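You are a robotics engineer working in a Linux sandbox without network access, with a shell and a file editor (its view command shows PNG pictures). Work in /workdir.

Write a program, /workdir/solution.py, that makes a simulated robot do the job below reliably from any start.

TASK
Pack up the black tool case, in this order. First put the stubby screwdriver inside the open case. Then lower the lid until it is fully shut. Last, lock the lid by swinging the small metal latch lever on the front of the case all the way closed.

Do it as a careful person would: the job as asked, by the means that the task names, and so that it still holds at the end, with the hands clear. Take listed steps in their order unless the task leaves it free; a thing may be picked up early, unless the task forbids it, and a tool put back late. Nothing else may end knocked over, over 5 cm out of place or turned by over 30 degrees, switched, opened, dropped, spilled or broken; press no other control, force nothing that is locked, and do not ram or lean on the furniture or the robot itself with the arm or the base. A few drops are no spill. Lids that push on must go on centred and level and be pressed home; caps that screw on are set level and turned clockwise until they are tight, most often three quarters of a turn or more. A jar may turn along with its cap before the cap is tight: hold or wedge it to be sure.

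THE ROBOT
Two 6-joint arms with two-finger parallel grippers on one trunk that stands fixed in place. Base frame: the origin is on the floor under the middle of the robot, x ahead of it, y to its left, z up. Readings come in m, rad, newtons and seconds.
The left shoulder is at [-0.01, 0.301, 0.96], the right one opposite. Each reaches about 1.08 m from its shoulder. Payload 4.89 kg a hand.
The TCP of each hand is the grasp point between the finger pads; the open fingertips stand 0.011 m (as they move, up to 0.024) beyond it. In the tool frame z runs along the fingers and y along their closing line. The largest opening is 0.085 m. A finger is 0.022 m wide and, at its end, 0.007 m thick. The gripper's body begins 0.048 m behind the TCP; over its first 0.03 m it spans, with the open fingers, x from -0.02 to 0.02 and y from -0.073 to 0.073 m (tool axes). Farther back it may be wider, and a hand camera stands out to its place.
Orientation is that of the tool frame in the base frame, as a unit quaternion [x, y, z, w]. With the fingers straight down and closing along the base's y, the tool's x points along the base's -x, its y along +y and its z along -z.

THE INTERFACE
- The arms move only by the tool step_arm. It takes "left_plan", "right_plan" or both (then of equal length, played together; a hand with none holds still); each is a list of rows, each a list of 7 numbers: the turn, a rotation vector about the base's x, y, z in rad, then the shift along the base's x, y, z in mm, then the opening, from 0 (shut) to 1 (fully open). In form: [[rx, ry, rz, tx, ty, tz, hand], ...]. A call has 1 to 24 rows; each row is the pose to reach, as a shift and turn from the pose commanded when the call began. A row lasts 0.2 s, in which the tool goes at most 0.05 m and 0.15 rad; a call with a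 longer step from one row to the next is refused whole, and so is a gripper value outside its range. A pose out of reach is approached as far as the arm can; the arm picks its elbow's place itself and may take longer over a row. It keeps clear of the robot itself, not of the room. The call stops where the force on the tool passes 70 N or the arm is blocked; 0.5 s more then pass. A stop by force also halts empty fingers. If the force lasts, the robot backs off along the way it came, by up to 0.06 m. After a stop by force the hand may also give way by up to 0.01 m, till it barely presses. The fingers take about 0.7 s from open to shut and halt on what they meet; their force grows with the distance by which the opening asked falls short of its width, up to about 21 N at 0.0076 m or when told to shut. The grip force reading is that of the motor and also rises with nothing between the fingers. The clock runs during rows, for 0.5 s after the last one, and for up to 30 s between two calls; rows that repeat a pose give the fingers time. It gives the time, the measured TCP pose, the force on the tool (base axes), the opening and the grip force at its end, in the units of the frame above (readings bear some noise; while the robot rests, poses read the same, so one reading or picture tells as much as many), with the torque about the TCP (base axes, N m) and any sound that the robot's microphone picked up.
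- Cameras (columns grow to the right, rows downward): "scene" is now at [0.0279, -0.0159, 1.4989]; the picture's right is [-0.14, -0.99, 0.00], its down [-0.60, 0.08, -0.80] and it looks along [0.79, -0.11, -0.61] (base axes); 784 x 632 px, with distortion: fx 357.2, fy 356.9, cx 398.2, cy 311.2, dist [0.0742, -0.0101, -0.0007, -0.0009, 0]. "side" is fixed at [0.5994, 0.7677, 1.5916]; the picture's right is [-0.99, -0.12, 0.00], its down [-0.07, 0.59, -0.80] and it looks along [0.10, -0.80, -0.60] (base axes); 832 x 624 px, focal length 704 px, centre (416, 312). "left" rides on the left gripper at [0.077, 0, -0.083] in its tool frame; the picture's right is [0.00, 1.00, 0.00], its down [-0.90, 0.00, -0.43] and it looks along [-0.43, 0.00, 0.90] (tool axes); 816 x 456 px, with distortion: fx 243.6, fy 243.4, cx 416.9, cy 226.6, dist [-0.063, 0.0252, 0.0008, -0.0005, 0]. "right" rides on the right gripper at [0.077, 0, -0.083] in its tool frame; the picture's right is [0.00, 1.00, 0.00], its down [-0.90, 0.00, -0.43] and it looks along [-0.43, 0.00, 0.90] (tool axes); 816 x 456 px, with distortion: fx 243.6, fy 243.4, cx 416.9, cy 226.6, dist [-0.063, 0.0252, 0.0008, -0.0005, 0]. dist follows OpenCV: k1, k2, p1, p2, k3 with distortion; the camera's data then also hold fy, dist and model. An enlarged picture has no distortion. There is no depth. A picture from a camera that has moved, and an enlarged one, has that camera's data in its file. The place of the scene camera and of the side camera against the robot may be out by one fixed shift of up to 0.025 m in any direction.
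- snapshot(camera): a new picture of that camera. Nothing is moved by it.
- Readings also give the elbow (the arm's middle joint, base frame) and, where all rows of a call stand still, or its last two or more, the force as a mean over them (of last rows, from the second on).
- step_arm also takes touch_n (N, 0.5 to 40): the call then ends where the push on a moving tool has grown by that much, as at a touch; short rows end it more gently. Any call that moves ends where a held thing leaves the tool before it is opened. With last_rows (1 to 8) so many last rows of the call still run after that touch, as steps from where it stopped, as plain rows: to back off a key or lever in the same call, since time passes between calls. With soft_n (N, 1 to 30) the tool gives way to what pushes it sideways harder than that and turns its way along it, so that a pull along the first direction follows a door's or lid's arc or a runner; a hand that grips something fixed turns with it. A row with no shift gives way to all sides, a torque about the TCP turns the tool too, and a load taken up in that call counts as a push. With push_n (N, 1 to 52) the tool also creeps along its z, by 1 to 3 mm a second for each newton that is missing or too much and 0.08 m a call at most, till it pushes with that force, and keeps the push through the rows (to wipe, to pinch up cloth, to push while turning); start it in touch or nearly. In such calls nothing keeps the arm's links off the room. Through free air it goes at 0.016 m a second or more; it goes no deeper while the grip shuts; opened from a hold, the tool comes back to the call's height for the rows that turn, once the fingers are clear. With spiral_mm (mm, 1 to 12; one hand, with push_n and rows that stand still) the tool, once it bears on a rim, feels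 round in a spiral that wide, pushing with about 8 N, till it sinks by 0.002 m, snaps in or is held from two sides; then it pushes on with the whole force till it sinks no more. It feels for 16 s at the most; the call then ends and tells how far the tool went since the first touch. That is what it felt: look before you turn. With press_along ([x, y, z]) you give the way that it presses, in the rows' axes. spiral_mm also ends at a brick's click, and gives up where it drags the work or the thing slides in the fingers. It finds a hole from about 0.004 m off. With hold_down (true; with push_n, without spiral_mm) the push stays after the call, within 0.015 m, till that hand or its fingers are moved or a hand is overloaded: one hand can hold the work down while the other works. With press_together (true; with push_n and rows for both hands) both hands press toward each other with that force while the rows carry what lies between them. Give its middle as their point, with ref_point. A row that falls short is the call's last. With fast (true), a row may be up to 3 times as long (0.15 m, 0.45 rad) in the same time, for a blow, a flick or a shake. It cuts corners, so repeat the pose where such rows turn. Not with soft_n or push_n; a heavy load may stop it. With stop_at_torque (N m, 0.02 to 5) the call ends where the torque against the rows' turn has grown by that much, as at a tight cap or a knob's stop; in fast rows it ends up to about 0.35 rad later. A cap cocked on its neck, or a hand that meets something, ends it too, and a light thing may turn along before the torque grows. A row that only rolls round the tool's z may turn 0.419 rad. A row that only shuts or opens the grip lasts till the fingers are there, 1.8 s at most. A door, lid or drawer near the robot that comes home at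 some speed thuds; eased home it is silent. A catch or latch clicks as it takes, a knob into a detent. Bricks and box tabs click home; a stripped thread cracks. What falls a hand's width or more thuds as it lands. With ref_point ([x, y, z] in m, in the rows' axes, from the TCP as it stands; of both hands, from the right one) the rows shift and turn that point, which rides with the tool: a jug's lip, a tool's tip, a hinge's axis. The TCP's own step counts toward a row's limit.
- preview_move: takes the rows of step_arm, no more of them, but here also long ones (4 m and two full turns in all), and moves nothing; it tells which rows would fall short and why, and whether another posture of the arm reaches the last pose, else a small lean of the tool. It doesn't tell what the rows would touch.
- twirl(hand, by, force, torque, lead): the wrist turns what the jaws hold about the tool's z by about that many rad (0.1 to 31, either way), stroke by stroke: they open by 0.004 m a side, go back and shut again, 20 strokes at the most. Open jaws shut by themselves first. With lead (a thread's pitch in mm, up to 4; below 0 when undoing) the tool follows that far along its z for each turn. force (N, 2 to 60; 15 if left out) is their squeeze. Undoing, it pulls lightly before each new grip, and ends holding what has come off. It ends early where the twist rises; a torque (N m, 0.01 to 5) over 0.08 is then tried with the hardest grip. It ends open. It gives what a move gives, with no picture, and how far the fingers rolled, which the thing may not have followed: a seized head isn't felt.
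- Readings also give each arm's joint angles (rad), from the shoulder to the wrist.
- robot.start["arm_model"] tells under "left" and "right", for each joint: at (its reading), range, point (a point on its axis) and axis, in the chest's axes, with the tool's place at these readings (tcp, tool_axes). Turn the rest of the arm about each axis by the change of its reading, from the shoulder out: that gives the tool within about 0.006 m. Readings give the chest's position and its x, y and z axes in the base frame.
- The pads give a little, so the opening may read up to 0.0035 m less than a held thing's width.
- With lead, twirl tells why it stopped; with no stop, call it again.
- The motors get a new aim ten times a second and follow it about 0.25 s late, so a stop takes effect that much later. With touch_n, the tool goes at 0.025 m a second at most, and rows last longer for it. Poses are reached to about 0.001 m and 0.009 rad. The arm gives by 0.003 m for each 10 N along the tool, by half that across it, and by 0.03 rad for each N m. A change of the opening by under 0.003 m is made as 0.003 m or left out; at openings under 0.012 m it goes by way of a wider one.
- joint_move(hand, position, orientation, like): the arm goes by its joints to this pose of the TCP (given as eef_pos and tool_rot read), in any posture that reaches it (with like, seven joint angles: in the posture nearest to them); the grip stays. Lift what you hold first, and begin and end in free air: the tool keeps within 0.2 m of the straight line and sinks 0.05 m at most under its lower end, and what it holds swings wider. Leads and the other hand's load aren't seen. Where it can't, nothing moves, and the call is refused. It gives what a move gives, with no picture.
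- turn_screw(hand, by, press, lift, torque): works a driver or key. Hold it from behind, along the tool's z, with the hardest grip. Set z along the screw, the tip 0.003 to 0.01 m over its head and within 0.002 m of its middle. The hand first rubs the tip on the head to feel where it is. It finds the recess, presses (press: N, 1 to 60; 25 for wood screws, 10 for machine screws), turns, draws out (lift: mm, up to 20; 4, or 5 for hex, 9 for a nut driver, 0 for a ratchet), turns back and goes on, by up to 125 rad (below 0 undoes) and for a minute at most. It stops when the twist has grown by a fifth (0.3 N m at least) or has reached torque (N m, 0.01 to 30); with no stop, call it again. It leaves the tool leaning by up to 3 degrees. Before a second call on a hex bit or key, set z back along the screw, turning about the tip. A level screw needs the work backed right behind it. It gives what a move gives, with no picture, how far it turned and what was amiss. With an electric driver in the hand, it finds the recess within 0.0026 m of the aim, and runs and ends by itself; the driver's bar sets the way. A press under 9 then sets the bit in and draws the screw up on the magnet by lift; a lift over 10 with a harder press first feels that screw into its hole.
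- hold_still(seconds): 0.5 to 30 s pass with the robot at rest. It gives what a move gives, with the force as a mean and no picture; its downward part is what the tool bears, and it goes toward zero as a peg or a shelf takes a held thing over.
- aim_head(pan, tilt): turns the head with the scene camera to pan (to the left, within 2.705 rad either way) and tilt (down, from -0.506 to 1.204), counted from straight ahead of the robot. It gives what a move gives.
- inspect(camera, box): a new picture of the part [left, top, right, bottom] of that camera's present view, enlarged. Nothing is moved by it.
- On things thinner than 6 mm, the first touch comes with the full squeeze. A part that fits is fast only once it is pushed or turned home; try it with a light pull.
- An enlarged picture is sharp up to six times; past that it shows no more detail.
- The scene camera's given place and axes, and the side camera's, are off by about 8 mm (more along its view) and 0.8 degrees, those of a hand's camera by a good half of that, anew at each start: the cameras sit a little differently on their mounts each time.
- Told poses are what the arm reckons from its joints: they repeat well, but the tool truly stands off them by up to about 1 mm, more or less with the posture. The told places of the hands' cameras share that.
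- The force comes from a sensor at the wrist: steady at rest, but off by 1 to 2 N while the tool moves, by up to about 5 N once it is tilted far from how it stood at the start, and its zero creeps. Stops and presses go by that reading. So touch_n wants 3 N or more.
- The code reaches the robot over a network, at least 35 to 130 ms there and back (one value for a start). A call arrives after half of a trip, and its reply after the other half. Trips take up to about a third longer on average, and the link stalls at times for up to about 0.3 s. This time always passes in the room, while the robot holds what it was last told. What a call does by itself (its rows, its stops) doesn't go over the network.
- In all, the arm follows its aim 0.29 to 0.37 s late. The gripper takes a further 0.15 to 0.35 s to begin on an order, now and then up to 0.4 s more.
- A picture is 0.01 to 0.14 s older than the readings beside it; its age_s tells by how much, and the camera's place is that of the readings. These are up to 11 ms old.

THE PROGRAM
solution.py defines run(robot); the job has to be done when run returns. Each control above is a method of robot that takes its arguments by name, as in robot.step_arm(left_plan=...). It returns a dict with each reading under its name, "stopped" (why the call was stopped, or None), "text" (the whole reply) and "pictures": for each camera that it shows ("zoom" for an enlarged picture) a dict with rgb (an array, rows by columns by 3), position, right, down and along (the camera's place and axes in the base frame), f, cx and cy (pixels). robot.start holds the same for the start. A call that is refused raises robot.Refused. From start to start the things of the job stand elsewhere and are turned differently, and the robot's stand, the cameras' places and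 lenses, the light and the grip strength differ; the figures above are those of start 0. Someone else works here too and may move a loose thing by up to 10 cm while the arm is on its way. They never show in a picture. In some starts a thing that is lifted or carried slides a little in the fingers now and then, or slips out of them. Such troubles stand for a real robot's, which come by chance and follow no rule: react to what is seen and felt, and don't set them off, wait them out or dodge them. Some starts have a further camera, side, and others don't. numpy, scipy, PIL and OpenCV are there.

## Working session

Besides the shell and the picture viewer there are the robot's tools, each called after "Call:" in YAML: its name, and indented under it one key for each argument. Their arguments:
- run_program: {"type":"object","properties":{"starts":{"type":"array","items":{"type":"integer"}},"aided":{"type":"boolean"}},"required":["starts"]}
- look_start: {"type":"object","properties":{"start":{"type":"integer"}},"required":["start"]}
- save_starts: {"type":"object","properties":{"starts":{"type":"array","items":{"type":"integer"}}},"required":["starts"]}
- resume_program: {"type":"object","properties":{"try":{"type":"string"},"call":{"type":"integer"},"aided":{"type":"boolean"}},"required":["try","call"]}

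Start 0 reads:
time_s: 0.0
left_eef_pos: [0.3807, 0.0757, 1.2485]
left_tool_rot: [-0.001, 1.0, -0.001, 0.0]
left_contact_force: [0.0, 0.0, 0.0]
left_moment: [0.0, 0.0, 0.0]
left_gripper_width: 0.0851
left_finger_force: 0.1
left_joint angles: [0.531, -0.063, 0.0, 1.36, 1.297, 1.569, 0.532]
left_elbow: [0.0341, 0.427, 1.3839]
right_eef_pos: [0.3381, -0.19, 1.3334]
right_tool_rot: [0.0, 1.0, 0.0, 0.0]
right_contact_force: [0.0, 0.0, 0.0]
right_moment: [0.0, 0.0, 0.0]
right_gripper_width: 0.0851
right_finger_force: 0.0
right_joint angles: [0.311, -0.239, 0.0, 1.267, 1.028, 1.571, 0.311]
right_elbow: [-0.0379, -0.444, 1.373]
chest position: [0.0001, 0.0001, 0.9601]
chest axes: [[1.0, -0.0002, 0.0], [0.0002, 1.0, 0.0], [0.0, 0.0, 1.0]]
head pan, tilt: [-0.14, 0.651]
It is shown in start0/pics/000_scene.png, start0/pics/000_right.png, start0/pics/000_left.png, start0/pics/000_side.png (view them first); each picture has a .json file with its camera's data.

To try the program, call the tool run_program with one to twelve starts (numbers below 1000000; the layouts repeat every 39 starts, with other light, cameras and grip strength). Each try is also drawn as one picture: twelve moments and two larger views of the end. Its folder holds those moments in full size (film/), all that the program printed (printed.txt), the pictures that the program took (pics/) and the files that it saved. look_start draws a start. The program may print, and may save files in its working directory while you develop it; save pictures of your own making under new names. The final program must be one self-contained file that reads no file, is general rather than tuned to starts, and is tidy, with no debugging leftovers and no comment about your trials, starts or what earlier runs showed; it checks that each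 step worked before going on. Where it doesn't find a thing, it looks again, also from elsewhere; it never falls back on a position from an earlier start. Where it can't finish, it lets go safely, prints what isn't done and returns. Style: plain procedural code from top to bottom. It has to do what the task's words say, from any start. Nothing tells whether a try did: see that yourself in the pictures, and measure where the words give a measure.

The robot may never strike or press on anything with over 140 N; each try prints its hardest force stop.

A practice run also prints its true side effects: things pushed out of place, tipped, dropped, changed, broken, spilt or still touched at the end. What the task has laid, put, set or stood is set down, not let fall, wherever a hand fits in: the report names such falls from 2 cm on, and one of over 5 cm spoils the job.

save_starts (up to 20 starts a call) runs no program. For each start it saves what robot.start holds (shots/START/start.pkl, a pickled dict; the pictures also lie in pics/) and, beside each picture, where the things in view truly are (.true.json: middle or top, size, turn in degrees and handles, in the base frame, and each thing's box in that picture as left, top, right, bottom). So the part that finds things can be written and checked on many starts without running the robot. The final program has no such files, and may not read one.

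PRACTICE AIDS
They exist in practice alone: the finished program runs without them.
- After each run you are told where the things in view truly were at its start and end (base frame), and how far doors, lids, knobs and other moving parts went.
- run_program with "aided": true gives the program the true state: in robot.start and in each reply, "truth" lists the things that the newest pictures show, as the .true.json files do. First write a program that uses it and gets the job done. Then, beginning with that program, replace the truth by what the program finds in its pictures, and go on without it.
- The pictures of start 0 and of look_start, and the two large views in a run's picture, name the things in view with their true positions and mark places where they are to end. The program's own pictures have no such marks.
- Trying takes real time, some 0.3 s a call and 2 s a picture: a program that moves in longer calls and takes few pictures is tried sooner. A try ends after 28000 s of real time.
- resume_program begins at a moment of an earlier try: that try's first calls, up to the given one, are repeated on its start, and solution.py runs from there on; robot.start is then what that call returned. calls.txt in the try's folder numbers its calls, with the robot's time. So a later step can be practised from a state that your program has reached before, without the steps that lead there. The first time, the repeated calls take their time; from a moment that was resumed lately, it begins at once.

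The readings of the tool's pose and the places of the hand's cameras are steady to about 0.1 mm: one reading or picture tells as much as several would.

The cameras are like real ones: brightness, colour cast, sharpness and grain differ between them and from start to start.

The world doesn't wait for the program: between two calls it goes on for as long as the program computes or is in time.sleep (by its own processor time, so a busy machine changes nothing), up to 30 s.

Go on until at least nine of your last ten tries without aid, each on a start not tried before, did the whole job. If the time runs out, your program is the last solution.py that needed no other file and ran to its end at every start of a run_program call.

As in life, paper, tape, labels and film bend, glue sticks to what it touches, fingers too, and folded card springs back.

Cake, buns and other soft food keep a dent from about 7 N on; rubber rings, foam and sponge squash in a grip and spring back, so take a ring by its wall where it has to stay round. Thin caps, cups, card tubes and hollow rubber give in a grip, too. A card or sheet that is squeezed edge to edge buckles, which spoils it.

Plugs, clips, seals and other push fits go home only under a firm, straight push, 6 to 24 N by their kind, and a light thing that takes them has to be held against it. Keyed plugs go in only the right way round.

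```bash
cd /workdir; ls -laR . | head -50; cat start0/pics/*.json; nproc; free -g; python3 -V
```

```text
.:
total 16
drwxr-xr-x  4 agent agent 4096 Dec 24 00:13 .
drwxr-xr-x 22 root  root  4096 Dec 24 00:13 ..
drwxr-xr-x  2 agent agent 4096 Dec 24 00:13 pics
drwxr-xr-x  3 agent agent 4096 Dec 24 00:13 start0

./pics:
total 8
drwxr-xr-x 2 agent agent 4096 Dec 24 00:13 .
drwxr-xr-x 4 agent agent 4096 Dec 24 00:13 ..

./start0:
total 12
drwxr-xr-x 3 agent agent 4096 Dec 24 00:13 .
drwxr-xr-x 4 agent agent 4096 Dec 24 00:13 ..
drwxr-xr-x 2 agent agent 4096 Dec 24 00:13 pics

./start0/pics:
total 2288
drwxr-xr-x 2 agent agent   4096 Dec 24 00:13 .
drwxr-xr-x 3 agent agent   4096 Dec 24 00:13 ..
-rw-r--r-- 1 agent agent    270 Jan  1  1970 000_left.json
-rw-r--r-- 1 agent agent 465350 Jan  1  1970 000_left.png
-rw-r--r-- 1 agent agent    274 Jan  1  1970 000_right.json
-rw-r--r-- 1 agent agent 453978 Jan  1  1970 000_right.png
-rw-r--r-- 1 agent agent    279 Jan  1  1970 000_scene.json
-rw-r--r-- 1 agent agent 579573 Jan  1  1970 000_scene.png
-rw-r--r-- 1 agent agent    199 Jan  1  1970 000_side.json
-rw-r--r-- 1 agent agent 813789 Jan  1  1970 000_side.png
{"position": [0.3032, 0.0758, 1.3319], "right": [0.0, 1.0, 0.0006], "down": [0.9032, -0.0003, 0.4291], "along": [0.4291, 0.0005, -0.9032], "f": 243.6, "cx": 416.9, "cy": 226.6, "fy": 243.4, "dist": [-0.063, 0.0252, 0.0008, -0.0005, 0], "model": "radial", "age_s": 0.041}{"position": [0.2606, -0.1906, 1.4159], "right": [0.0012, 1.0, 0.0013], "down": [0.9028, -0.0017, 0.4299], "along": [0.4299, 0.0006, -0.9028], "f": 243.6, "cx": 416.9, "cy": 226.6, "fy": 243.4, "dist": [-0.063, 0.0252, 0.0008, -0.0005, 0], "model": "radial", "age_s": 0.034}{"position": [0.0279, -0.0159, 1.4989], "right": [-0.1386, -0.9904, 0.0], "down": [-0.5996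, 0.0839, -0.7959], "along": [0.7882, -0.1103, -0.6054], "f": 357.2, "cx": 398.2, "cy": 311.2, "fy": 356.9, "dist": [0.0742, -0.0101, -0.0007, -0.0009, 0], "model": "radial", "age_s": 0.03}{"position": [0.5994, 0.7677, 1.5916], "right": [-0.9924, -0.1231, 0.0], "down": [-0.0735, 0.5921, -0.8025], "along": [0.0988, -0.7964, -0.5966], "f": 704.1, "cx": 416.0, "cy": 312.0, "age_s": 0.073}2
               total        used        free      shared  buff/cache   available
Mem:               3           0           3           0           0           3
Swap:              0           0           0
Python 3.13.15
```

View /workdir/start0/pics/000_scene.png

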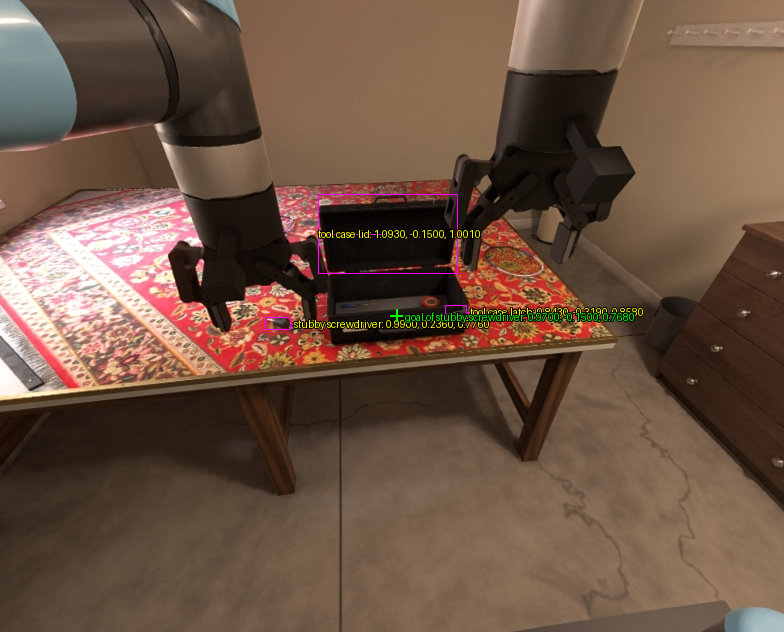

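View /workdir/start0/pics/000_right.png

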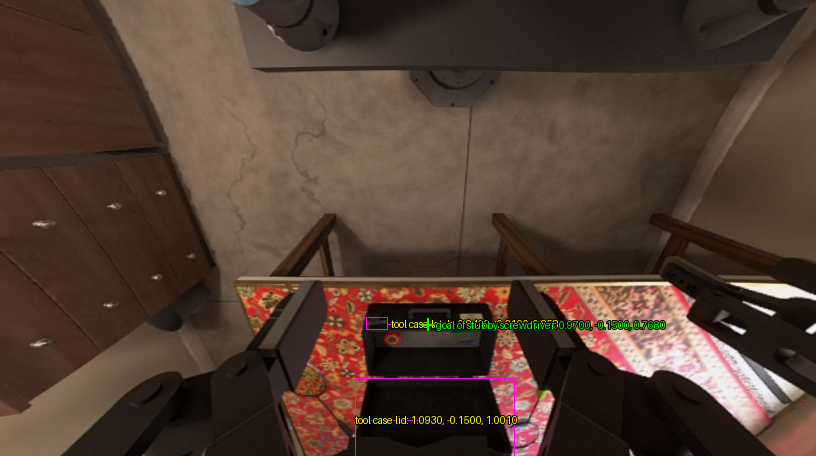

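View /workdir/start0/pics/000_left.png

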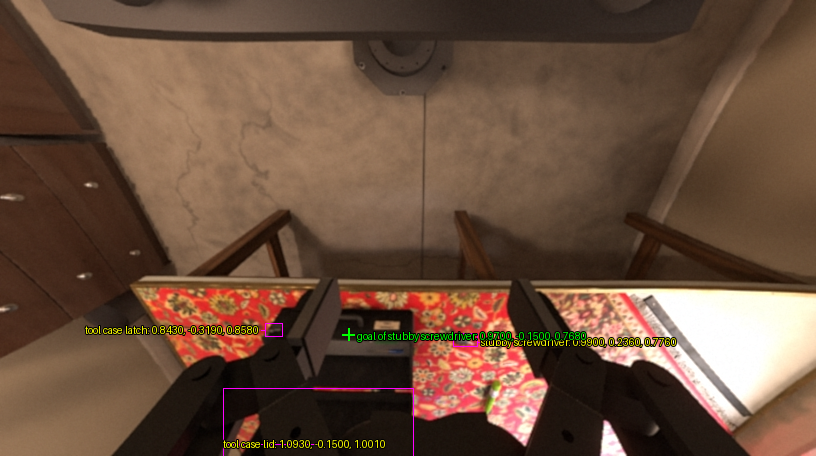

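View /workdir/start0/pics/000_side.png

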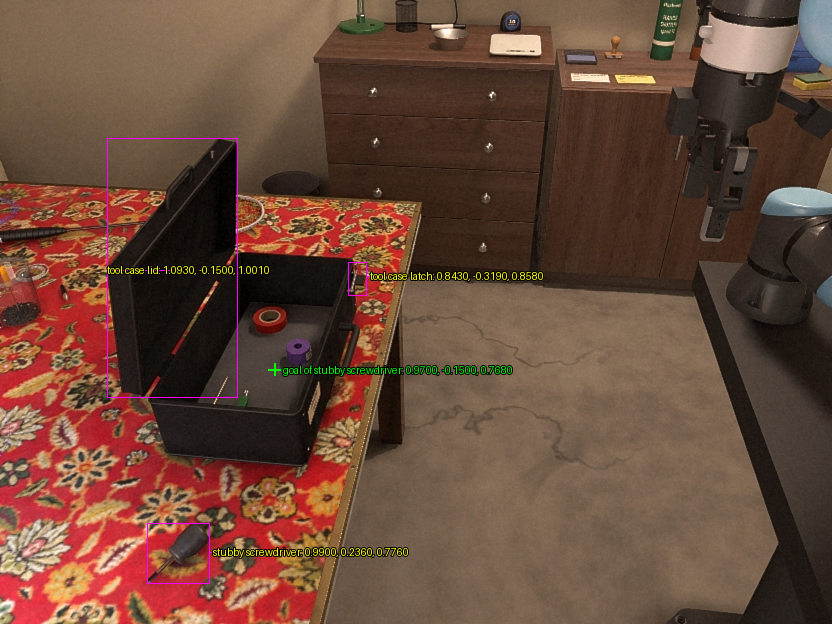

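Call:
save_starts:
  starts: [0,1,2,3,4,5,6,7,8,9,10,11,12,13,14,15,16,17,18,19]

```text
shots/0: start.pkl, pics/000_scene.true.json, pics/000_right.true.json, pics/000_left.true.json, pics/000_side.true.json
shots/1: start.pkl, pics/000_scene.true.json, pics/000_right.true.json, pics/000_left.true.json, pics/000_side.true.json
shots/2: start.pkl, pics/000_scene.true.json, pics/000_right.true.json, pics/000_left.true.json, pics/000_side.true.json
shots/3: start.pkl, pics/000_scene.true.json, pics/000_right.true.json, pics/000_left.true.json, pics/000_side.true.json
shots/4: start.pkl, pics/000_scene.true.json, pics/000_right.true.json, pics/000_left.true.json, pics/000_side.true.json
shots/5: start.pkl, pics/000_scene.true.json, pics/000_right.true.json, pics/000_left.true.json, pics/000_side.true.json
shots/6: start.pkl, pics/000_scene.true.json, pics/000_right.true.json, pics/000_left.true.json, pics/000_side.true.json
shots/7: start.pkl, pics/000_scene.true.json, pics/000_right.true.json, pics/000_left.true.json, pics/000_side.true.json
shots/8: start.pkl, pics/000_scene.true.json, pics/000_right.true.json, pics/000_left.true.json, pics/000_side.true.json
shots/9: start.pkl, pics/000_scene.true.json, pics/000_right.true.json, pics/000_left.true.json, pics/000_side.true.json
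shots/10: start.pkl, pics/000_scene.true.json, pics/000_right.true.json, pics/000_left.true.json, pics/000_side.true.json
shots/11: start.pkl, pics/000_scene.true.json, pics/000_right.true.json, pics/000_left.true.json, pics/000_side.true.json
shots/12: start.pkl, pics/000_scene.true.json, pics/000_right.true.json, pics/000_left.true.json, pics/000_side.true.json
shots/13: start.pkl, pics/000_scene.true.json, pics/000_right.true.json, pics/000_left.true.json, pics/000_side.true.json
shots/14: start.pkl, pics/000_scene.true.json, pics/000_right.true.json, pics/000_left.true.json, pics/000_side.true.json
shots/15: start.pkl, pics/000_scene.true.json, pics/000_right.true.json, pics/000_left.true.json, pics/000_side.true.json
shots/16: start.pkl, pics/000_scene.true.json, pics/000_right.true.json, pics/000_left.true.json, pics/000_side.true.json
shots/17: start.pkl, pics/000_scene.true.json, pics/000_right.true.json, pics/000_left.true.json, pics/000_side.true.json
shots/18: start.pkl, pics/000_scene.true.json, pics/000_right.true.json, pics/000_left.true.json, pics/000_side.true.json
shots/19: start.pkl, pics/000_scene.true.json, pics/000_right.true.json, pics/000_left.true.json, pics/000_side.true.json
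```

Call:
look_start:
  start: 1

```text
time_s: 0.0
left_eef_pos: [0.3838, 0.0592, 1.2926]
left_tool_rot: [0.0, 1.0, 0.0, 0.0]
left_contact_force: [0.0, 0.0, 0.0]
left_moment: [0.0, 0.0, 0.0]
left_gripper_width: 0.0852
left_finger_force: 0.0
left_joint angles: [0.559, 0.009, 0.0, 1.171, 1.178, 1.571, 0.559]
left_elbow: [0.0589, 0.4121, 1.3849]
right_eef_pos: [0.4351, -0.3532, 1.2802]
right_tool_rot: [0.0, 1.0, 0.0, 0.0]
right_contact_force: [0.0, 0.0, 0.0]
right_moment: [0.0, 0.0, 0.0]
right_gripper_width: 0.0852
right_finger_force: 0.1
right_joint angles: [-0.183, -0.25, 0.0, 1.426, 1.176, 1.571, -0.183]
right_elbow: [-0.042, -0.394, 1.3719]
chest position: [0.0, 0.0002, 0.96]
chest axes: [[1.0, 0.0, 0.0], [0.0, 1.0, 0.0], [0.0, 0.0, 1.0]]
head pan, tilt: [-0.073, 0.51]
pictures: runs/002_start1/pics/000_scene.png, runs/002_start1/pics/000_right.png, runs/002_start1/pics/000_left.png, runs/002_start1/pics/000_side.png
```

```bash
cd /workdir; cat shots/0/pics/000_scene.true.json; echo; cat shots/0/pics/000_side.true.json; echo; ls shots/0/pics; python3 -c "
import pickle
d=pickle.load(open('shots/0/start.pkl','rb'))
for k,v in d.items():
    if k=='pictures':
        for c,p in v.items(): print(c,{a:(b if a!='rgb' else b.shape) for a,b in p.items()})
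    else: print(k,':',v)
"; pip list 2>/dev/null
```

```text
{"time_s": 0.0, "things": [{"name": "stubby screwdriver", "centre": [0.99, 0.236, 0.776], "size": [0.095, 0.036, 0.033], "yaw": 59.0, "tilt": 0, "foot_top_z": [0.76, 0.793], "handles": [[0.977, 0.213, 0.776]], "box": [265, 317, 290, 329]}, {"name": "tool case", "top": [0.97, -0.15, 0.768], "size": [0.404, 0.214], "yaw": -90.0}, {"name": "tool case lid", "centre": [1.093, -0.15, 1.001], "handles": [[1.062, -0.15, 1.138]], "moves": "turns", "axis": [0.0, 1.0, 0.0], "pivot": [1.087, -0.15, 0.88], "now": 80.0, "shut_open": [0.0, 105.0], "box": [318, 194, 457, 273]}, {"name": "tool case latch", "centre": [0.843, -0.319, 0.858], "handles": [[0.836, -0.32, 0.857]], "moves": "turns", "axis": [1.0, 0.0, 0.0], "pivot": [0.848, -0.291, 0.852], "now": 80.0, "shut_open": [0.0, 80.0], "box": [445, 305, 466, 318]}]}
{"time_s": 0.0, "things": [{"name": "stubby screwdriver", "centre": [0.99, 0.236, 0.776], "size": [0.095, 0.036, 0.033], "yaw": 59.0, "tilt": 0, "foot_top_z": [0.76, 0.793], "handles": [[0.977, 0.213, 0.776]], "box": [147, 523, 209, 583]}, {"name": "tool case", "top": [0.97, -0.15, 0.768], "size": [0.404, 0.214], "yaw": -90.0}, {"name": "tool case lid", "centre": [1.093, -0.15, 1.001], "handles": [[1.062, -0.15, 1.138]], "moves": "turns", "axis": [0.0, 1.0, 0.0], "pivot": [1.087, -0.15, 0.88], "now": 80.0, "shut_open": [0.0, 105.0], "box": [107, 138, 237, 397]}, {"name": "tool case latch", "centre": [0.843, -0.319, 0.858], "handles": [[0.836, -0.32, 0.857]], "moves": "turns", "axis": [1.0, 0.0, 0.0], "pivot": [0.848, -0.291, 0.852], "now": 80.0, "shut_open": [0.0, 80.0], "box": [348, 262, 366, 295]}]}
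000_left.json
000_left.png
000_left.true.json
000_right.json
000_right.png
000_right.true.json
000_scene.json
000_scene.png
000_scene.true.json
000_side.json
000_side.png
000_side.true.json
stopped : None
text : time_s: 0.0
left_eef_pos: [0.3807, 0.0757, 1.2485]
left_tool_rot: [-0.001, 1.0, -0.001, 0.0]
left_contact_force: [0.0, 0.0, 0.0]
left_moment: [0.0, 0.0, 0.0]
left_gripper_width: 0.0851
left_finger_force: 0.1
left_joint angles: [0.531, -0.063, 0.0, 1.36, 1.297, 1.569, 0.532]
left_elbow: [0.0341, 0.427, 1.3839]
right_eef_pos: [0.3381, -0.19, 1.3334]
right_tool_rot: [0.0, 1.0, 0.0, 0.0]
right_contact_force: [0.0, 0.0, 0.0]
right_moment: [0.0, 0.0, 0.0]
right_gripper_width: 0.0851
right_finger_force: 0.0
right_joint angles: [0.311, -0.239, 0.0, 1.267, 1.028, 1.571, 0.311]
right_elbow: [-0.0379, -0.444, 1.373]
chest position: [0.0001, 0.0001, 0.9601]
chest axes: [[1.0, -0.0002, 0.0], [0.0002, 1.0, 0.0], [0.0, 0.0, 1.0]]
head pan, tilt: [-0.14, 0.651]
time_s : 0.0
left_eef_pos : [0.3807, 0.0757, 1.2485]
left_tool_rot : [-0.001, 1.0, -0.001, 0.0]
left_contact_force : [0.0, 0.0, 0.0]
left_moment : [0.0, 0.0, 0.0]
left_gripper_width : 0.0851
left_finger_force : 0.1
left_joint angles : [0.531, -0.063, 0.0, 1.36, 1.297, 1.569, 0.532]
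left_elbow : [0.0341, 0.427, 1.3839]
right_eef_pos : [0.3381, -0.19, 1.3334]
right_tool_rot : [0.0, 1.0, 0.0, 0.0]
right_contact_force : [0.0, 0.0, 0.0]
right_moment : [0.0, 0.0, 0.0]
right_gripper_width : 0.0851
right_finger_force : 0.0
right_joint angles : [0.311, -0.239, 0.0, 1.267, 1.028, 1.571, 0.311]
right_elbow : [-0.0379, -0.444, 1.373]
chest position : [0.0001, 0.0001, 0.9601]
chest axes : [[1.0, -0.0002, 0.0], [0.0002, 1.0, 0.0], [0.0, 0.0, 1.0]]
head pan, tilt : [-0.14, 0.651]
scene {'position': array([ 0.0279, -0.0159,  1.4989]), 'right': array([-0.1386, -0.9904,  0.    ]), 'down': array([-0.5996,  0.0839, -0.7959]), 'along': array([ 0.7882, -0.1103, -0.6054]), 'f': 357.2, 'cx': 398.2, 'cy': 311.2, 'fy': 356.9, 'dist': array([ 0.0742, -0.0101, -0.0007, -0.0009,  0.    ]), 'model': 'radial', 'age_s': 0.03, 'rgb': (632, 784, 3)}
right {'position': array([ 0.2606, -0.1906,  1.4159]), 'right': array([0.0012, 1.    , 0.0013]), 'down': array([ 0.9028, -0.0017,  0.4299]), 'along': array([ 4.299e-01,  6.000e-04, -9.028e-01]), 'f': 243.6, 'cx': 416.9, 'cy': 226.6, 'fy': 243.4, 'dist': array([-0.063 ,  0.0252,  0.0008, -0.0005,  0.    ]), 'model': 'radial', 'age_s': 0.034, 'rgb': (456, 816, 3)}
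left {'position': array([0.3032, 0.0758, 1.3319]), 'right': array([0.e+00, 1.e+00, 6.e-04]), 'down': array([ 9.032e-01, -3.000e-04,  4.291e-01]), 'along': array([ 4.291e-01,  5.000e-04, -9.032e-01]), 'f': 243.6, 'cx': 416.9, 'cy': 226.6, 'fy': 243.4, 'dist': array([-0.063 ,  0.0252,  0.0008, -0.0005,  0.    ]), 'model': 'radial', 'age_s': 0.041, 'rgb': (456, 816, 3)}
side {'position': array([0.5994, 0.7677, 1.5916]), 'right': array([-0.9924, -0.1231,  0.    ]), 'down': array([-0.0735,  0.5921, -0.8025]), 'along': array([ 0.0988, -0.7964, -0.5966]), 'f': 704.1, 'cx': 416.0, 'cy': 312.0, 'age_s': 0.073, 'rgb': (624, 832, 3)}
arm_model : {'left': {'at': [0.5311, -0.06283, 0.0, 1.35891, 1.29608, 1.56975, 0.53233], 'range': [[-2.96706, 2.96706], [-1.65806, 1.95477], [0.0, 0.0], [0.03491, 2.86234], [-1.15192, 4.76475], [-2.96706, 2.96706], [-3.05433, 3.05433]], 'point': [[0.06, 0.42, 0.0], [-0.0099, 0.301, 0.0], [-0.0099, 0.301, 0.0], [0.0334, 0.4275, 0.4242], [0.3588, 0.2364, 0.5305], [0.2944, 0.1269, 0.5305], [0.3806, 0.0761, 0.4305]], 'axis': [[0.0, 0.0, -1.0], [0.5065, 0.8623, 0.0], [0.0, 0.0, 0.0], [0.5065, 0.8623, 0.0], [-0.5065, -0.8623, 0.0], [0.8623, -0.5065, 0.0], [0.0005, 0.0009, 1.0]], 'slides': [False, False, False, False, False, False, False], 'tcp': [0.3805, 0.076, 0.2885], 'tool_axes': [[-1.0, -0.0012, 0.0005], [-0.0012, 1.0, -0.0009], [-0.0005, -0.0009, -1.0]]}, 'right': {'at': [0.31067, -0.23859, 0.0, 1.26659, 1.028, 1.57097, 0.31084], 'range': [[-2.96706, 2.96706], [-1.65806, 1.95477], [0.0, 0.0], [0.03491, 2.86234], [-1.15192, 4.76475], [-2.96706, 2.96706], [-3.05433, 3.05433]], 'point': [[0.06, -0.42, 0.0], [0.0178, -0.2886, 0.0], [0.0178, -0.2886, 0.0], [-0.0378, -0.444, 0.413], [0.2818, -0.3415, 0.6155], [0.243, -0.2205, 0.6155], [0.3382, -0.19, 0.5155]],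 'axis': [[0.0, 0.0, 1.0], [-0.3056, 0.9522, 0.0], [0.0, 0.0, 0.0], [-0.3056, 0.9522, 0.0], [0.3056, -0.9522, 0.0], [-0.9522, -0.3056, 0.0], [0.0001, -0.0002, -1.0]], 'slides': [False, False, False, False, False, False, False], 'tcp': [0.3382, -0.19, 0.3734], 'tool_axes': [[-1.0, 0.0002, -0.0001], [0.0002, 1.0, -0.0002], [0.0001, -0.0002, -1.0]]}}
```

Call:
save_starts:
  starts: [20,21,22,23,24,25,26,27,28,29,30,31,32,33,34,35,36,37,38,39]

```text
shots/20: start.pkl, pics/000_scene.true.json, pics/000_right.true.json, pics/000_left.true.json, pics/000_side.true.json
shots/21: start.pkl, pics/000_scene.true.json, pics/000_right.true.json, pics/000_left.true.json, pics/000_side.true.json
shots/22: start.pkl, pics/000_scene.true.json, pics/000_right.true.json, pics/000_left.true.json, pics/000_side.true.json
shots/23: start.pkl, pics/000_scene.true.json, pics/000_right.true.json, pics/000_left.true.json, pics/000_side.true.json
shots/24: start.pkl, pics/000_scene.true.json, pics/000_right.true.json, pics/000_left.true.json, pics/000_side.true.json
shots/25: start.pkl, pics/000_scene.true.json, pics/000_right.true.json, pics/000_left.true.json, pics/000_side.true.json
shots/26: start.pkl, pics/000_scene.true.json, pics/000_right.true.json, pics/000_left.true.json, pics/000_side.true.json
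shots/27: start.pkl, pics/000_scene.true.json, pics/000_right.true.json, pics/000_left.true.json, pics/000_side.true.json
shots/28: start.pkl, pics/000_scene.true.json, pics/000_right.true.json, pics/000_left.true.json, pics/000_side.true.json
shots/29: start.pkl, pics/000_scene.true.json, pics/000_right.true.json, pics/000_left.true.json, pics/000_side.true.json
shots/30: start.pkl, pics/000_scene.true.json, pics/000_right.true.json, pics/000_left.true.json, pics/000_side.true.json
shots/31: start.pkl, pics/000_scene.true.json, pics/000_right.true.json, pics/000_left.true.json, pics/000_side.true.json
shots/32: start.pkl, pics/000_scene.true.json, pics/000_right.true.json, pics/000_left.true.json, pics/000_side.true.json
shots/33: start.pkl, pics/000_scene.true.json, pics/000_right.true.json, pics/000_left.true.json, pics/000_side.true.json
shots/34: start.pkl, pics/000_scene.true.json, pics/000_right.true.json, pics/000_left.true.json, pics/000_side.true.json
shots/35: start.pkl, pics/000_scene.true.json, pics/000_right.true.json, pics/000_left.true.json, pics/000_side.true.json
shots/36: start.pkl, pics/000_scene.true.json, pics/000_right.true.json, pics/000_left.true.json, pics/000_side.true.json
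shots/37: start.pkl, pics/000_scene.true.json, pics/000_right.true.json, pics/000_left.true.json, pics/000_side.true.json
shots/38: start.pkl, pics/000_scene.true.json, pics/000_right.true.json, pics/000_left.true.json, pics/000_side.true.json
shots/39: start.pkl, pics/000_scene.true.json, pics/000_right.true.json, pics/000_left.true.json, pics/000_side.true.json
```

```bash
cd /workdir; cat > summ.py <<'E'
import json,glob,pickle
for s in range(40):
    th={}
    for f in glob.glob(f'shots/{s}/pics/*.true.json'):
        for t in json.load(open(f))['things']: th[t['name']]=t
    d=pickle.load(open(f'shots/{s}/start.pkl','rb'))
    sd=th.get('stubby screwdriver',{});c=th['tool case'];l=th['tool case lid'];k=th.get('tool case latch',{})
    print(s,'SD',sd.get('centre'),sd.get('size'),sd.get('yaw'),'C',c['top'],c['size'],c['yaw'],'L',l['pivot'],l['now'],'K',k.get('pivot'),k.get('axis'),k.get('now'),[n for n in th if n not in('stubby screwdriver','tool case','tool case lid','tool case latch')])
for s in range(40):
    d=pickle.load(open(f'shots/{s}/start.pkl','rb'))
    print(s,d['chest position'],d['left_eef_pos'],d['right_eef_pos'],d['head pan, tilt'],{c:(p['rgb'].shape[:2],p['f']) for c,p in d['pictures'].items()},d['pictures']['scene']['position'])
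E
python3 summ.py; python3 -c "import cv2,scipy,numpy;print(cv2.__version__,scipy.__version__,numpy.__version__)"; python3 -c "import torch"; python3 -c "import sklearn"; python3 -c "import matplotlib"; python3 -c "import numba"; which gcc g++ cc
```

```text
0 SD [0.99, 0.236, 0.776] [0.095, 0.036, 0.033] 59.0 C [0.97, -0.15, 0.768] [0.404, 0.214] -90.0 L [1.087, -0.15, 0.88] 80.0 K [0.848, -0.291, 0.852] [1.0, 0.0, 0.0] 80.0 []
1 SD [0.75, 0.2, 0.776] [0.095, 0.036, 0.033] -90.0 C [0.77, -0.15, 0.768] [0.404, 0.214] -90.0 L [0.887, -0.15, 0.88] 80.0 K [0.648, -0.291, 0.852] [1.0, 0.0, 0.0] 80.0 []
2 SD [0.953, 0.16, 0.776] [0.095, 0.036, 0.033] 17.0 C [0.77, -0.15, 0.768] [0.404, 0.214] -90.0 L [0.887, -0.15, 0.88] 80.0 K [0.648, -0.291, 0.852] [1.0, 0.0, 0.0] 80.0 []
3 SD [0.85, 0.2, 0.776] [0.095, 0.036, 0.033] -90.0 C [0.87, -0.15, 0.768] [0.404, 0.214] -90.0 L [0.987, -0.15, 0.88] 80.0 K [0.748, -0.291, 0.852] [1.0, 0.0, 0.0] 80.0 []
4 SD [0.806, 0.206, 0.776] [0.095, 0.036, 0.033] 9.0 C [0.92, -0.15, 0.768] [0.404, 0.214] -90.0 L [1.037, -0.15, 0.88] 80.0 K [0.798, -0.291, 0.852] [1.0, 0.0, 0.0] 80.0 []
5 SD [0.9, 0.2, 0.776] [0.095, 0.036, 0.033] -90.0 C [0.92, -0.15, 0.768] [0.404, 0.214] -90.0 L [1.037, -0.15, 0.88] 80.0 K [0.798, -0.291, 0.852] [1.0, 0.0, 0.0] 80.0 []
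6 SD [0.9, 0.3, 0.776] [0.095, 0.036, 0.033] -90.0 C [0.92, -0.05, 0.768] [0.404, 0.214] -90.0 L [1.037, -0.05, 0.88] 80.0 K [0.798, -0.191, 0.852] [1.0, 0.0, 0.0] 80.0 []
7 SD [0.8, 0.2, 0.776] [0.095, 0.036, 0.033] -90.0 C [0.82, -0.15, 0.768] [0.404, 0.214] -90.0 L [0.937, -0.15, 0.88] 80.0 K [0.698, -0.291, 0.852] [1.0, 0.0, 0.0] 80.0 []
8 SD [0.85, 0.337, 0.776] [0.095, 0.036, 0.033] 97.0 C [0.97, -0.15, 0.768] [0.404, 0.214] -90.0 L [1.087, -0.15, 0.88] 80.0 K [0.848, -0.291, 0.852] [1.0, 0.0, 0.0] 80.0 []
9 SD [0.994, 0.131, 0.776] [0.095, 0.036, 0.033] 45.0 C [0.92, -0.15, 0.768] [0.404, 0.214] -90.0 L [1.037, -0.15, 0.88] 80.0 K [0.798, -0.291, 0.852] [1.0, 0.0, 0.0] 80.0 []
10 SD [0.941, 0.254, 0.776] [0.095, 0.036, 0.033] 7.0 C [0.77, -0.1, 0.768] [0.404, 0.214] -90.0 L [0.887, -0.1, 0.88] 80.0 K [0.648, -0.241, 0.852] [1.0, 0.0, 0.0] 80.0 []
11 SD [0.965, 0.19, 0.776] [0.095, 0.036, 0.033] 61.0 C [0.82, -0.15, 0.768] [0.404, 0.214] -90.0 L [0.937, -0.15, 0.88] 80.0 K [0.698, -0.291, 0.852] [1.0, 0.0, 0.0] 80.0 []
12 SD [0.856, 0.288, 0.776] [0.095, 0.036, 0.033] -157.0 C [0.82, 0.0, 0.768] [0.404, 0.214] -90.0 L [0.937, 0.0, 0.88] 80.0 K [0.698, -0.141, 0.852] [1.0, 0.0, 0.0] 80.0 []
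13 SD [0.866, 0.418, 0.776] [0.095, 0.036, 0.033] 169.0 C [0.82, -0.15, 0.768] [0.404, 0.214] -90.0 L [0.937, -0.15, 0.88] 80.0 K [0.698, -0.291, 0.852] [1.0, 0.0, 0.0] 80.0 []
14 SD [0.728, 0.491, 0.776] [0.095, 0.036, 0.033] 131.0 C [0.87, -0.05, 0.768] [0.404, 0.214] -90.0 L [0.987, -0.05, 0.88] 80.0 K [0.748, -0.191, 0.852] [1.0, 0.0, 0.0] 80.0 []
15 SD [0.877, 0.17, 0.776] [0.095, 0.036, 0.033] -19.0 C [0.87, -0.1, 0.768] [0.404, 0.214] -90.0 L [0.987, -0.1, 0.88] 80.0 K [0.748, -0.241, 0.852] [1.0, 0.0, 0.0] 80.0 []
16 SD [0.9, 0.3, 0.776] [0.095, 0.036, 0.033] -90.0 C [0.92, -0.05, 0.768] [0.404, 0.214] -90.0 L [1.037, -0.05, 0.88] 80.0 K [0.798, -0.191, 0.852] [1.0, 0.0, 0.0] 80.0 []
17 SD [0.9, 0.15, 0.776] [0.095, 0.036, 0.033] -90.0 C [0.92, -0.2, 0.768] [0.404, 0.214] -90.0 L [1.037, -0.2, 0.88] 80.0 K [0.798, -0.341, 0.852] [1.0, 0.0, 0.0] 80.0 []
18 SD [1.024, 0.262, 0.776] [0.095, 0.036, 0.033] 23.0 C [0.92, -0.15, 0.768] [0.404, 0.214] -90.0 L [1.037, -0.15, 0.88] 80.0 K [0.798, -0.291, 0.852] [1.0, 0.0, 0.0] 80.0 []
19 SD [0.79, 0.18, 0.776] [0.095, 0.036, 0.033] 115.0 C [0.77, -0.1, 0.768] [0.404, 0.214] -90.0 L [0.887, -0.1, 0.88] 80.0 K [0.648, -0.241, 0.852] [1.0, 0.0, 0.0] 80.0 []
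20 SD [0.957, 0.221, 0.776] [0.095, 0.036, 0.033] -174.0 C [0.87, -0.05, 0.768] [0.404, 0.214] -90.0 L [0.987, -0.05, 0.88] 80.0 K [0.748, -0.191, 0.852] [1.0, 0.0, 0.0] 80.0 []
21 SD [0.986, 0.348, 0.776] [0.095, 0.036, 0.033] -115.0 C [0.92, -0.05, 0.768] [0.404, 0.214] -90.0 L [1.037, -0.05, 0.88] 80.0 K [0.798, -0.191, 0.852] [1.0, 0.0, 0.0] 80.0 []
22 SD [0.78, 0.413, 0.776] [0.095, 0.036, 0.033] -6.0 C [0.82, -0.05, 0.768] [0.404, 0.214] -90.0 L [0.937, -0.05, 0.88] 80.0 K [0.698, -0.191, 0.852] [1.0, 0.0, 0.0] 80.0 []
23 SD [0.95, 0.2, 0.776] [0.095, 0.036, 0.033] -90.0 C [0.97, -0.15, 0.768] [0.404, 0.214] -90.0 L [1.087, -0.15, 0.88] 80.0 K [0.848, -0.291, 0.852] [1.0, 0.0, 0.0] 80.0 []
24 SD [0.827, 0.187, 0.776] [0.095, 0.036, 0.033] 128.0 C [0.87, -0.2, 0.768] [0.404, 0.214] -90.0 L [0.987, -0.2, 0.88] 80.0 K [0.748, -0.341, 0.852] [1.0, 0.0, 0.0] 80.0 []
25 SD [0.8, 0.25, 0.776] [0.095, 0.036, 0.033] -90.0 C [0.82, -0.1, 0.768] [0.404, 0.214] -90.0 L [0.937, -0.1, 0.88] 80.0 K [0.698, -0.241, 0.852] [1.0, 0.0, 0.0] 80.0 []
26 SD [0.8, 0.2, 0.776] [0.095, 0.036, 0.033] -90.0 C [0.82, -0.15, 0.768] [0.404, 0.214] -90.0 L [0.937, -0.15, 0.88] 80.0 K [0.698, -0.291, 0.852] [1.0, 0.0, 0.0] 80.0 []
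27 SD [0.9, 0.3, 0.776] [0.095, 0.036, 0.033] -90.0 C [0.92, -0.05, 0.768] [0.404, 0.214] -90.0 L [1.037, -0.05, 0.88] 80.0 K [0.798, -0.191, 0.852] [1.0, 0.0, 0.0] 80.0 []
28 SD [0.85, 0.3, 0.776] [0.095, 0.036, 0.033] -90.0 C [0.87, -0.05, 0.768] [0.404, 0.214] -90.0 L [0.987, -0.05, 0.88] 80.0 K [0.748, -0.191, 0.852] [1.0, 0.0, 0.0] 80.0 []
29 SD [0.9, 0.35, 0.776] [0.095, 0.036, 0.033] -90.0 C [0.92, 0.0, 0.768] [0.404, 0.214] -90.0 L [1.037, 0.0, 0.88] 80.0 K [0.798, -0.141, 0.852] [1.0, 0.0, 0.0] 80.0 []
30 SD [0.71, 0.163, 0.776] [0.095, 0.036, 0.033] 107.0 C [0.82, -0.15, 0.768] [0.404, 0.214] -90.0 L [0.937, -0.15, 0.88] 80.0 K [0.698, -0.291, 0.852] [1.0, 0.0, 0.0] 80.0 []
31 SD [0.85, 0.35, 0.776] [0.095, 0.036, 0.033] -90.0 C [0.87, 0.0, 0.768] [0.404, 0.214] -90.0 L [0.987, 0.0, 0.88] 80.0 K [0.748, -0.141, 0.852] [1.0, 0.0, 0.0] 80.0 []
32 SD [1.021, 0.177, 0.776] [0.095, 0.036, 0.033] -103.0 C [0.92, -0.15, 0.768] [0.404, 0.214] -90.0 L [1.037, -0.15, 0.88] 80.0 K [0.798, -0.291, 0.852] [1.0, 0.0, 0.0] 80.0 []
33 SD [0.721, 0.127, 0.776] [0.095, 0.036, 0.033] 161.0 C [0.82, -0.15, 0.768] [0.404, 0.214] -90.0 L [0.937, -0.15, 0.88] 80.0 K [0.698, -0.291, 0.852] [1.0, 0.0, 0.0] 80.0 []
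34 SD [0.824, 0.197, 0.776] [0.095, 0.036, 0.033] -153.0 C [0.77, -0.1, 0.768] [0.404, 0.214] -90.0 L [0.887, -0.1, 0.88] 80.0 K [0.648, -0.241, 0.852] [1.0, 0.0, 0.0] 80.0 []
35 SD [0.991, 0.386, 0.776] [0.095, 0.036, 0.033] 169.0 C [0.82, -0.1, 0.768] [0.404, 0.214] -90.0 L [0.937, -0.1, 0.88] 80.0 K [0.698, -0.241, 0.852] [1.0, 0.0, 0.0] 80.0 []
36 SD [0.8, 0.3, 0.776] [0.095, 0.036, 0.033] -90.0 C [0.82, -0.05, 0.768] [0.404, 0.214] -90.0 L [0.937, -0.05, 0.88] 80.0 K [0.698, -0.191, 0.852] [1.0, 0.0, 0.0] 80.0 []
37 SD [0.69, 0.407, 0.776] [0.095, 0.036, 0.033] -7.0 C [0.82, -0.1, 0.768] [0.404, 0.214] -90.0 L [0.937, -0.1, 0.88] 80.0 K [0.698, -0.241, 0.852] [1.0, 0.0, 0.0] 80.0 []
38 SD [0.85, 0.2, 0.776] [0.095, 0.036, 0.033] -90.0 C [0.87, -0.15, 0.768] [0.404, 0.214] -90.0 L [0.987, -0.15, 0.88] 80.0 K [0.748, -0.291, 0.852] [1.0, 0.0, 0.0] 80.0 []
39 SD [0.99, 0.236, 0.776] [0.095, 0.036, 0.033] 59.0 C [0.97, -0.15, 0.768] [0.404, 0.214] -90.0 L [1.087, -0.15, 0.88] 80.0 K [0.848, -0.291, 0.852] [1.0, 0.0, 0.0] 80.0 []
0 [0.0001, 0.0001, 0.9601] [0.3807, 0.0757, 1.2485] [0.3381, -0.19, 1.3334] [-0.14, 0.651] {'scene': ((632, 784), 357.2), 'right': ((456, 816), 243.6), 'left': ((456, 816), 243.6), 'side': ((624, 832), 704.1)} [ 0.0279 -0.0159  1.4989]
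1 [0.0, 0.0002, 0.96] [0.3838, 0.0592, 1.2926] [0.4351, -0.3532, 1.2802] [-0.073, 0.51] {'scene': ((632, 784), 353.6), 'right': ((456, 816), 243.6), 'left': ((456, 816), 243.6), 'side': ((624, 832), 648.3)} [ 0.0354 -0.009   1.5155]
2 [-0.0001, 0.0, 0.9599] [0.383, 0.0615, 1.2486] [0.3199, -0.2193, 1.3198] [-0.208, 0.534] {'scene': ((632, 784), 293.4), 'right': ((456, 816), 243.6), 'left': ((456, 816), 243.6), 'side': ((624, 832), 768.3)} [ 0.0321 -0.0249  1.5126]
3 [0.0001, -0.0001, 0.96] [0.3772, 0.0909, 1.2485] [0.3243, -0.2123, 1.3267] [-0.15, 0.641] {'scene': ((632, 784), 367.3), 'right': ((456, 816), 243.6), 'left': ((456, 816), 243.6), 'side': ((624, 832), 774.4)} [ 0.0282 -0.0173  1.5001]
4 [-0.0, -0.0, 0.9599] [0.3706, 0.1148, 1.2986] [0.3757, -0.2892, 1.2954] [0.047, 0.552] {'scene': ((632, 784), 285.7), 'right': ((456, 816), 243.6), 'left': ((456, 816), 243.6), 'side': ((624, 832), 630.5)} [0.0338 0.0055 1.5105]
5 [-0.0, 0.0, 0.96] [0.4494, 0.1515, 1.2483] [0.3401, -0.1864, 1.3304] [-0.037, 0.684] {'scene': ((632, 784), 291.9), 'right': ((456, 816), 243.6), 'left': ((456, 816), 243.6), 'side': ((624, 832), 721.3)} [ 0.027  -0.0041  1.4951]
6 [-0.0001, -0.0001, 0.96] [0.3675, 0.1243, 1.3201] [0.4411, -0.1749, 1.2487] [0.131, 0.496] {'scene': ((632, 784), 393.6), 'right': ((456, 816), 243.6), 'left': ((456, 816), 243.6), 'side': ((624, 832), 824.8)} [0.0352 0.016  1.5173]
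7 [0.0001, 0.0, 0.96] [0.3746, 0.1017, 1.2485] [0.3219, -0.2156, 1.3485] [-0.106, 0.599] {'scene': ((632, 784), 362.7), 'right': ((456, 816), 243.6), 'left': ((456, 816), 243.6), 'side': ((624, 832), 857.2)} [ 0.0311 -0.0125  1.5049]
8 [-0.0002, -0.0, 0.96] [0.3802, 0.0765, 1.2491] [0.3437, -0.1806, 1.2911] [-0.03, 0.454] {'scene': ((632, 784), 338.6), 'right': ((456, 816), 243.6), 'left': ((456, 816), 243.6), 'side': ((624, 832), 654.0)} [ 0.0376 -0.0037  1.5225]
9 [0.0002, 0.0001, 0.96] [0.5237, 0.6342, 1.2488] [0.3402, -0.1872, 1.3064] [-0.304, 0.607] {'scene': ((632, 784), 372.7), 'right': ((456, 816), 243.6), 'left': ((456, 816), 243.6), 'side': ((624, 832), 857.2)} [ 0.026 -0.035  1.504]
10 [-0.0002, -0.0001, 0.9596] [0.4447, 0.1653, 1.2488] [0.3865, -0.2743, 1.2812] [0.012, 0.55] {'scene': ((632, 784), 312.7), 'right': ((456, 816), 243.6), 'left': ((456, 816), 243.6), 'side': ((624, 832), 693.5)} [3.4100e-02 1.4000e-03 1.5108e+00]
11 [-0.0001, 0.0001, 0.9599] [0.3855, 0.0414, 1.2486] [0.4835, -0.2856, 1.2491] [-0.241, 0.508] {'scene': ((632, 784), 316.8), 'right': ((456, 816), 243.6), 'left': ((456, 816), 243.6), 'side': ((624, 832), 685.4)} [ 0.0323 -0.029   1.5159]
12 [-0.0001, 0.0, 0.96] [0.43, 0.1994, 1.2483] [0.3594, -0.1447, 1.2959] [-0.103, 0.611] {'scene': ((632, 784), 313.3), 'right': ((456, 816), 243.6), 'left': ((456, 816), 243.6), 'side': ((624, 832), 738.0)} [ 0.0305 -0.012   1.5036]
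13 [-0.0002, -0.0001, 0.96] [0.449, 0.1542, 1.2488] [0.3169, -0.2236, 1.3424] [0.042, 0.422] {'scene': ((632, 784), 304.5), 'right': ((456, 816), 243.6), 'left': ((456, 816), 243.6), 'side': ((624, 832), 676.1)} [0.0386 0.0052 1.5262]
14 [-0.0001, -0.0003, 0.96] [0.3699, 0.1174, 1.2488] [0.4394, -0.1795, 1.2491] [-0.023, 0.517] {'scene': ((632, 784), 289.7), 'right': ((456, 816), 243.6), 'left': ((456, 816), 243.6), 'side': ((624, 832), 636.1)} [ 0.0354 -0.0028  1.5148]
15 [0.0001, 0.0001, 0.9601] [0.3809, 0.0735, 1.2478] [0.4094, -0.2401, 1.2694] [-0.082, 0.469] {'scene': ((632, 784), 395.6), 'right': ((456, 816), 243.6), 'left': ((456, 816), 243.6), 'side': ((624, 832), 782.8)} [ 0.0368 -0.01    1.5205]
16 [-0.0001, 0.0, 0.9601] [0.4367, 0.1843, 1.2477] [0.3299, -0.2041, 1.3363] [-0.061, 0.445] {'scene': ((632, 784), 371.1), 'right': ((456, 816), 243.6), 'left': ((456, 816), 243.6), 'side': ((624, 832), 857.2)} [ 0.0378 -0.0077  1.5235]
17 [0.0, -0.0001, 0.9601] [0.3872, 0.0285, 1.248] [0.3242, -0.2123, 1.3297] [0.019, 0.431] {'scene': ((632, 784), 316.4), 'right': ((456, 816), 243.6), 'left': ((456, 816), 243.6), 'side': ((624, 832), 743.9)} [0.0385 0.0024 1.5254]
18 [0.0001, 0.0, 0.96] [0.3687, 0.1201, 1.3129] [0.4942, -0.2653, 1.2484] [0.093, 0.681] {'scene': ((632, 784), 357.3), 'right': ((456, 816), 243.6), 'left': ((456, 816), 243.6), 'side': ((624, 832), 679.7)} [0.0268 0.0105 1.4954]
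19 [0.0001, -0.0, 0.96] [0.3773, 0.0898, 1.2487] [0.4228, -0.2142, 1.2482] [-0.223, 0.588] {'scene': ((632, 784), 303.3), 'right': ((456, 816), 243.6), 'left': ((456, 816), 243.6), 'side': ((624, 832), 756.4)} [ 0.0293 -0.0262  1.5062]
20 [-0.0, 0.0001, 0.9601] [0.3644, 0.1326, 1.3176] [0.3386, -0.189, 1.3334] [-0.086, 0.576] {'scene': ((632, 784), 328.9), 'right': ((456, 816), 243.6), 'left': ((456, 816), 243.6), 'side': ((624, 832), 627.9)} [ 0.0324 -0.0102  1.5076]
21 [-0.0001, -0.0002, 0.96] [0.3652, 0.1312, 1.2859] [0.3507, -0.1663, 1.3072] [-0.084, 0.653] {'scene': ((632, 784), 362.3), 'right': ((456, 816), 243.6), 'left': ((456, 816), 243.6), 'side': ((624, 832), 857.2)} [ 0.0285 -0.0096  1.4985]
22 [-0.0, -0.0001, 0.96] [0.3692, 0.1193, 1.3076] [0.3593, -0.1452, 1.2924] [-0.054, 0.421] {'scene': ((632, 784), 286.2), 'right': ((456, 816), 243.6), 'left': ((456, 816), 243.6), 'side': ((624, 832), 857.2)} [ 0.0386 -0.0066  1.5265]
23 [0.0001, 0.0, 0.9597] [0.372, 0.112, 1.2738] [0.5046, -0.3588, 1.2488] [0.106, 0.457] {'scene': ((632, 784), 335.7), 'right': ((456, 816), 243.6), 'left': ((456, 816), 243.6), 'side': ((624, 832), 665.9)} [0.0369 0.0133 1.5221]
24 [-0.0001, 0.0, 0.9601] [0.3845, 0.0525, 1.2484] [0.3666, -0.301, 1.3145] [-0.136, 0.452] {'scene': ((632, 784), 387.5), 'right': ((456, 816), 243.6), 'left': ((456, 816), 243.6), 'side': ((624, 832), 683.0)} [ 0.0367 -0.0167  1.5228]
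25 [0.0, 0.0001, 0.9601] [0.3807, 0.0735, 1.3076] [0.3972, -0.2583, 1.2824] [-0.014, 0.457] {'scene': ((632, 784), 382.4), 'right': ((456, 816), 243.6), 'left': ((456, 816), 243.6), 'side': ((624, 832), 642.4)} [ 0.0376 -0.0017  1.522 ]
26 [0.0001, -0.0001, 0.96] [0.3849, 0.0472, 1.2484] [0.3306, -0.2015, 1.3124] [-0.12, 0.621] {'scene': ((632, 784), 311.9), 'right': ((456, 816), 243.6), 'left': ((456, 816), 243.6), 'side': ((624, 832), 786.7)} [ 0.0297 -0.014   1.5022]
27 [-0.0, -0.0001, 0.9599] [0.3574, 0.1502, 1.3342] [0.3535, -0.1602, 1.3056] [-0.115, 0.431] {'scene': ((632, 784), 373.6), 'right': ((456, 816), 243.6), 'left': ((456, 816), 243.6), 'side': ((624, 832), 815.0)} [ 0.0376 -0.0144  1.5253]
28 [0.0001, -0.0001, 0.9599] [0.3555, 0.1553, 1.2999] [0.4171, -0.225, 1.2793] [0.106, 0.592] {'scene': ((632, 784), 375.8), 'right': ((456, 816), 243.6), 'left': ((456, 816), 243.6), 'side': ((624, 832), 749.2)} [0.0314 0.0125 1.5058]
29 [0.0001, -0.0003, 0.9598] [0.4337, 0.192, 1.2488] [0.4435, -0.168, 1.2488] [0.304, 0.492] {'scene': ((632, 784), 288.2), 'right': ((456, 816), 243.6), 'left': ((456, 816), 243.6), 'side': ((624, 832), 639.4)} [0.0309 0.0365 1.5178]
30 [0.0001, -0.0002, 0.9601] [0.3774, 0.0933, 1.2766] [0.3341, -0.1972, 1.3185] [-0.162, 0.552] {'scene': ((632, 784), 354.0), 'right': ((456, 816), 243.6), 'left': ((456, 816), 243.6), 'side': ((624, 832), 785.0)} [ 0.0324 -0.0195  1.5106]
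31 [0.0002, 0.0, 0.96] [0.3622, 0.1391, 1.3227] [0.3686, -0.1247, 1.3226] [-0.007, 0.447] {'scene': ((632, 784), 378.9), 'right': ((456, 816), 243.6), 'left': ((456, 816), 243.6), 'side': ((624, 832), 762.0)} [ 3.7900e-02 -9.0000e-04  1.5232e+00]
32 [0.0001, -0.0002, 0.9601] [0.3838, 0.0588, 1.2489] [0.3963, -0.2607, 1.3051] [-0.089, 0.391] {'scene': ((632, 784), 281.9), 'right': ((456, 816), 243.6), 'left': ((456, 816), 243.6), 'side': ((624, 832), 672.4)} [ 0.039  -0.0113  1.5302]
33 [0.0, 0.0001, 0.9599] [0.3839, 0.0565, 1.2484] [0.3901, -0.2694, 1.3005] [-0.091, 0.546] {'scene': ((632, 784), 352.1), 'right': ((456, 816), 243.6), 'left': ((456, 816), 243.6), 'side': ((624, 832), 689.8)} [ 0.0337 -0.0109  1.5112]
34 [-0.0001, 0.0, 0.96] [0.4485, 0.1545, 1.2483] [0.402, -0.2521, 1.2931] [-0.031, 0.557] {'scene': ((632, 784), 312.5), 'right': ((456, 816), 243.6), 'left': ((456, 816), 243.6), 'side': ((624, 832), 665.3)} [ 0.0337 -0.0038  1.5099]
35 [-0.0, -0.0001, 0.96] [0.373, 0.1069, 1.2705] [0.4852, -0.2807, 1.2489] [0.035, 0.51] {'scene': ((632, 784), 295.9), 'right': ((456, 816), 243.6), 'left': ((456, 816), 243.6), 'side': ((624, 832), 857.2)} [0.0357 0.0042 1.5157]
36 [-0.0, 0.0002, 0.9601] [0.3607, 0.143, 1.3026] [0.3527, -0.1627, 1.3016] [0.024, 0.52] {'scene': ((632, 784), 388.1), 'right': ((456, 816), 243.6), 'left': ((456, 816), 243.6), 'side': ((624, 832), 611.1)} [0.0352 0.0029 1.5143]
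37 [-0.0001, -0.0, 0.9599] [0.3809, 0.0737, 1.2485] [0.3973, -0.2578, 1.2826] [-0.089, 0.586] {'scene': ((632, 784), 372.6), 'right': ((456, 816), 243.6), 'left': ((456, 816), 243.6), 'side': ((624, 832), 623.0)} [ 0.0318 -0.0106  1.5063]
38 [0.0001, 0.0001, 0.96] [0.3784, 0.0868, 1.3191] [0.4163, -0.2268, 1.2753] [-0.129, 0.442] {'scene': ((632, 784), 382.7), 'right': ((456, 816), 243.6), 'left': ((456, 816), 243.6), 'side': ((624, 832), 656.7)} [ 0.0371 -0.0161  1.5239]
39 [0.0001, -0.0001, 0.9599] [0.3781, 0.0864, 1.2483] [0.3404, -0.1871, 1.3179] [-0.208, 0.403] {'scene': ((632, 784), 370.7), 'right': ((456, 816), 243.6), 'left': ((456, 816), 243.6), 'side': ((624, 832), 623.1)} [ 0.0365 -0.0258  1.5288]
4.12.0 1.16.1 2.3.5Traceback (most recent call last):
  File "<string>", line 1, in <module>
    import torch
ModuleNotFoundError: No module named 'torch'
Traceback (most recent call last):
  File "<string>", line 1, in <module>
    import sklearn
ModuleNotFoundError: No module named 'sklearn'
Traceback (most recent call last):
  File "<string>", line 1, in <module>
    import matplotlib
ModuleNotFoundError: No module named 'matplotlib'
Traceback (most recent call last):
  File "<string>", line 1, in <module>
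    import numba
ModuleNotFoundError: No module named 'numba'
which: no gcc in (/usr/local/sbin:/usr/local/bin:/usr/sbin:/usr/bin:/sbin:/bin)
which: no g++ in (/usr/local/sbin:/usr/local/bin:/usr/sbin:/usr/bin:/sbin:/bin)
which: no cc in (/usr/local/sbin:/usr/local/bin:/usr/sbin:/usr/bin:/sbin:/bin)
```

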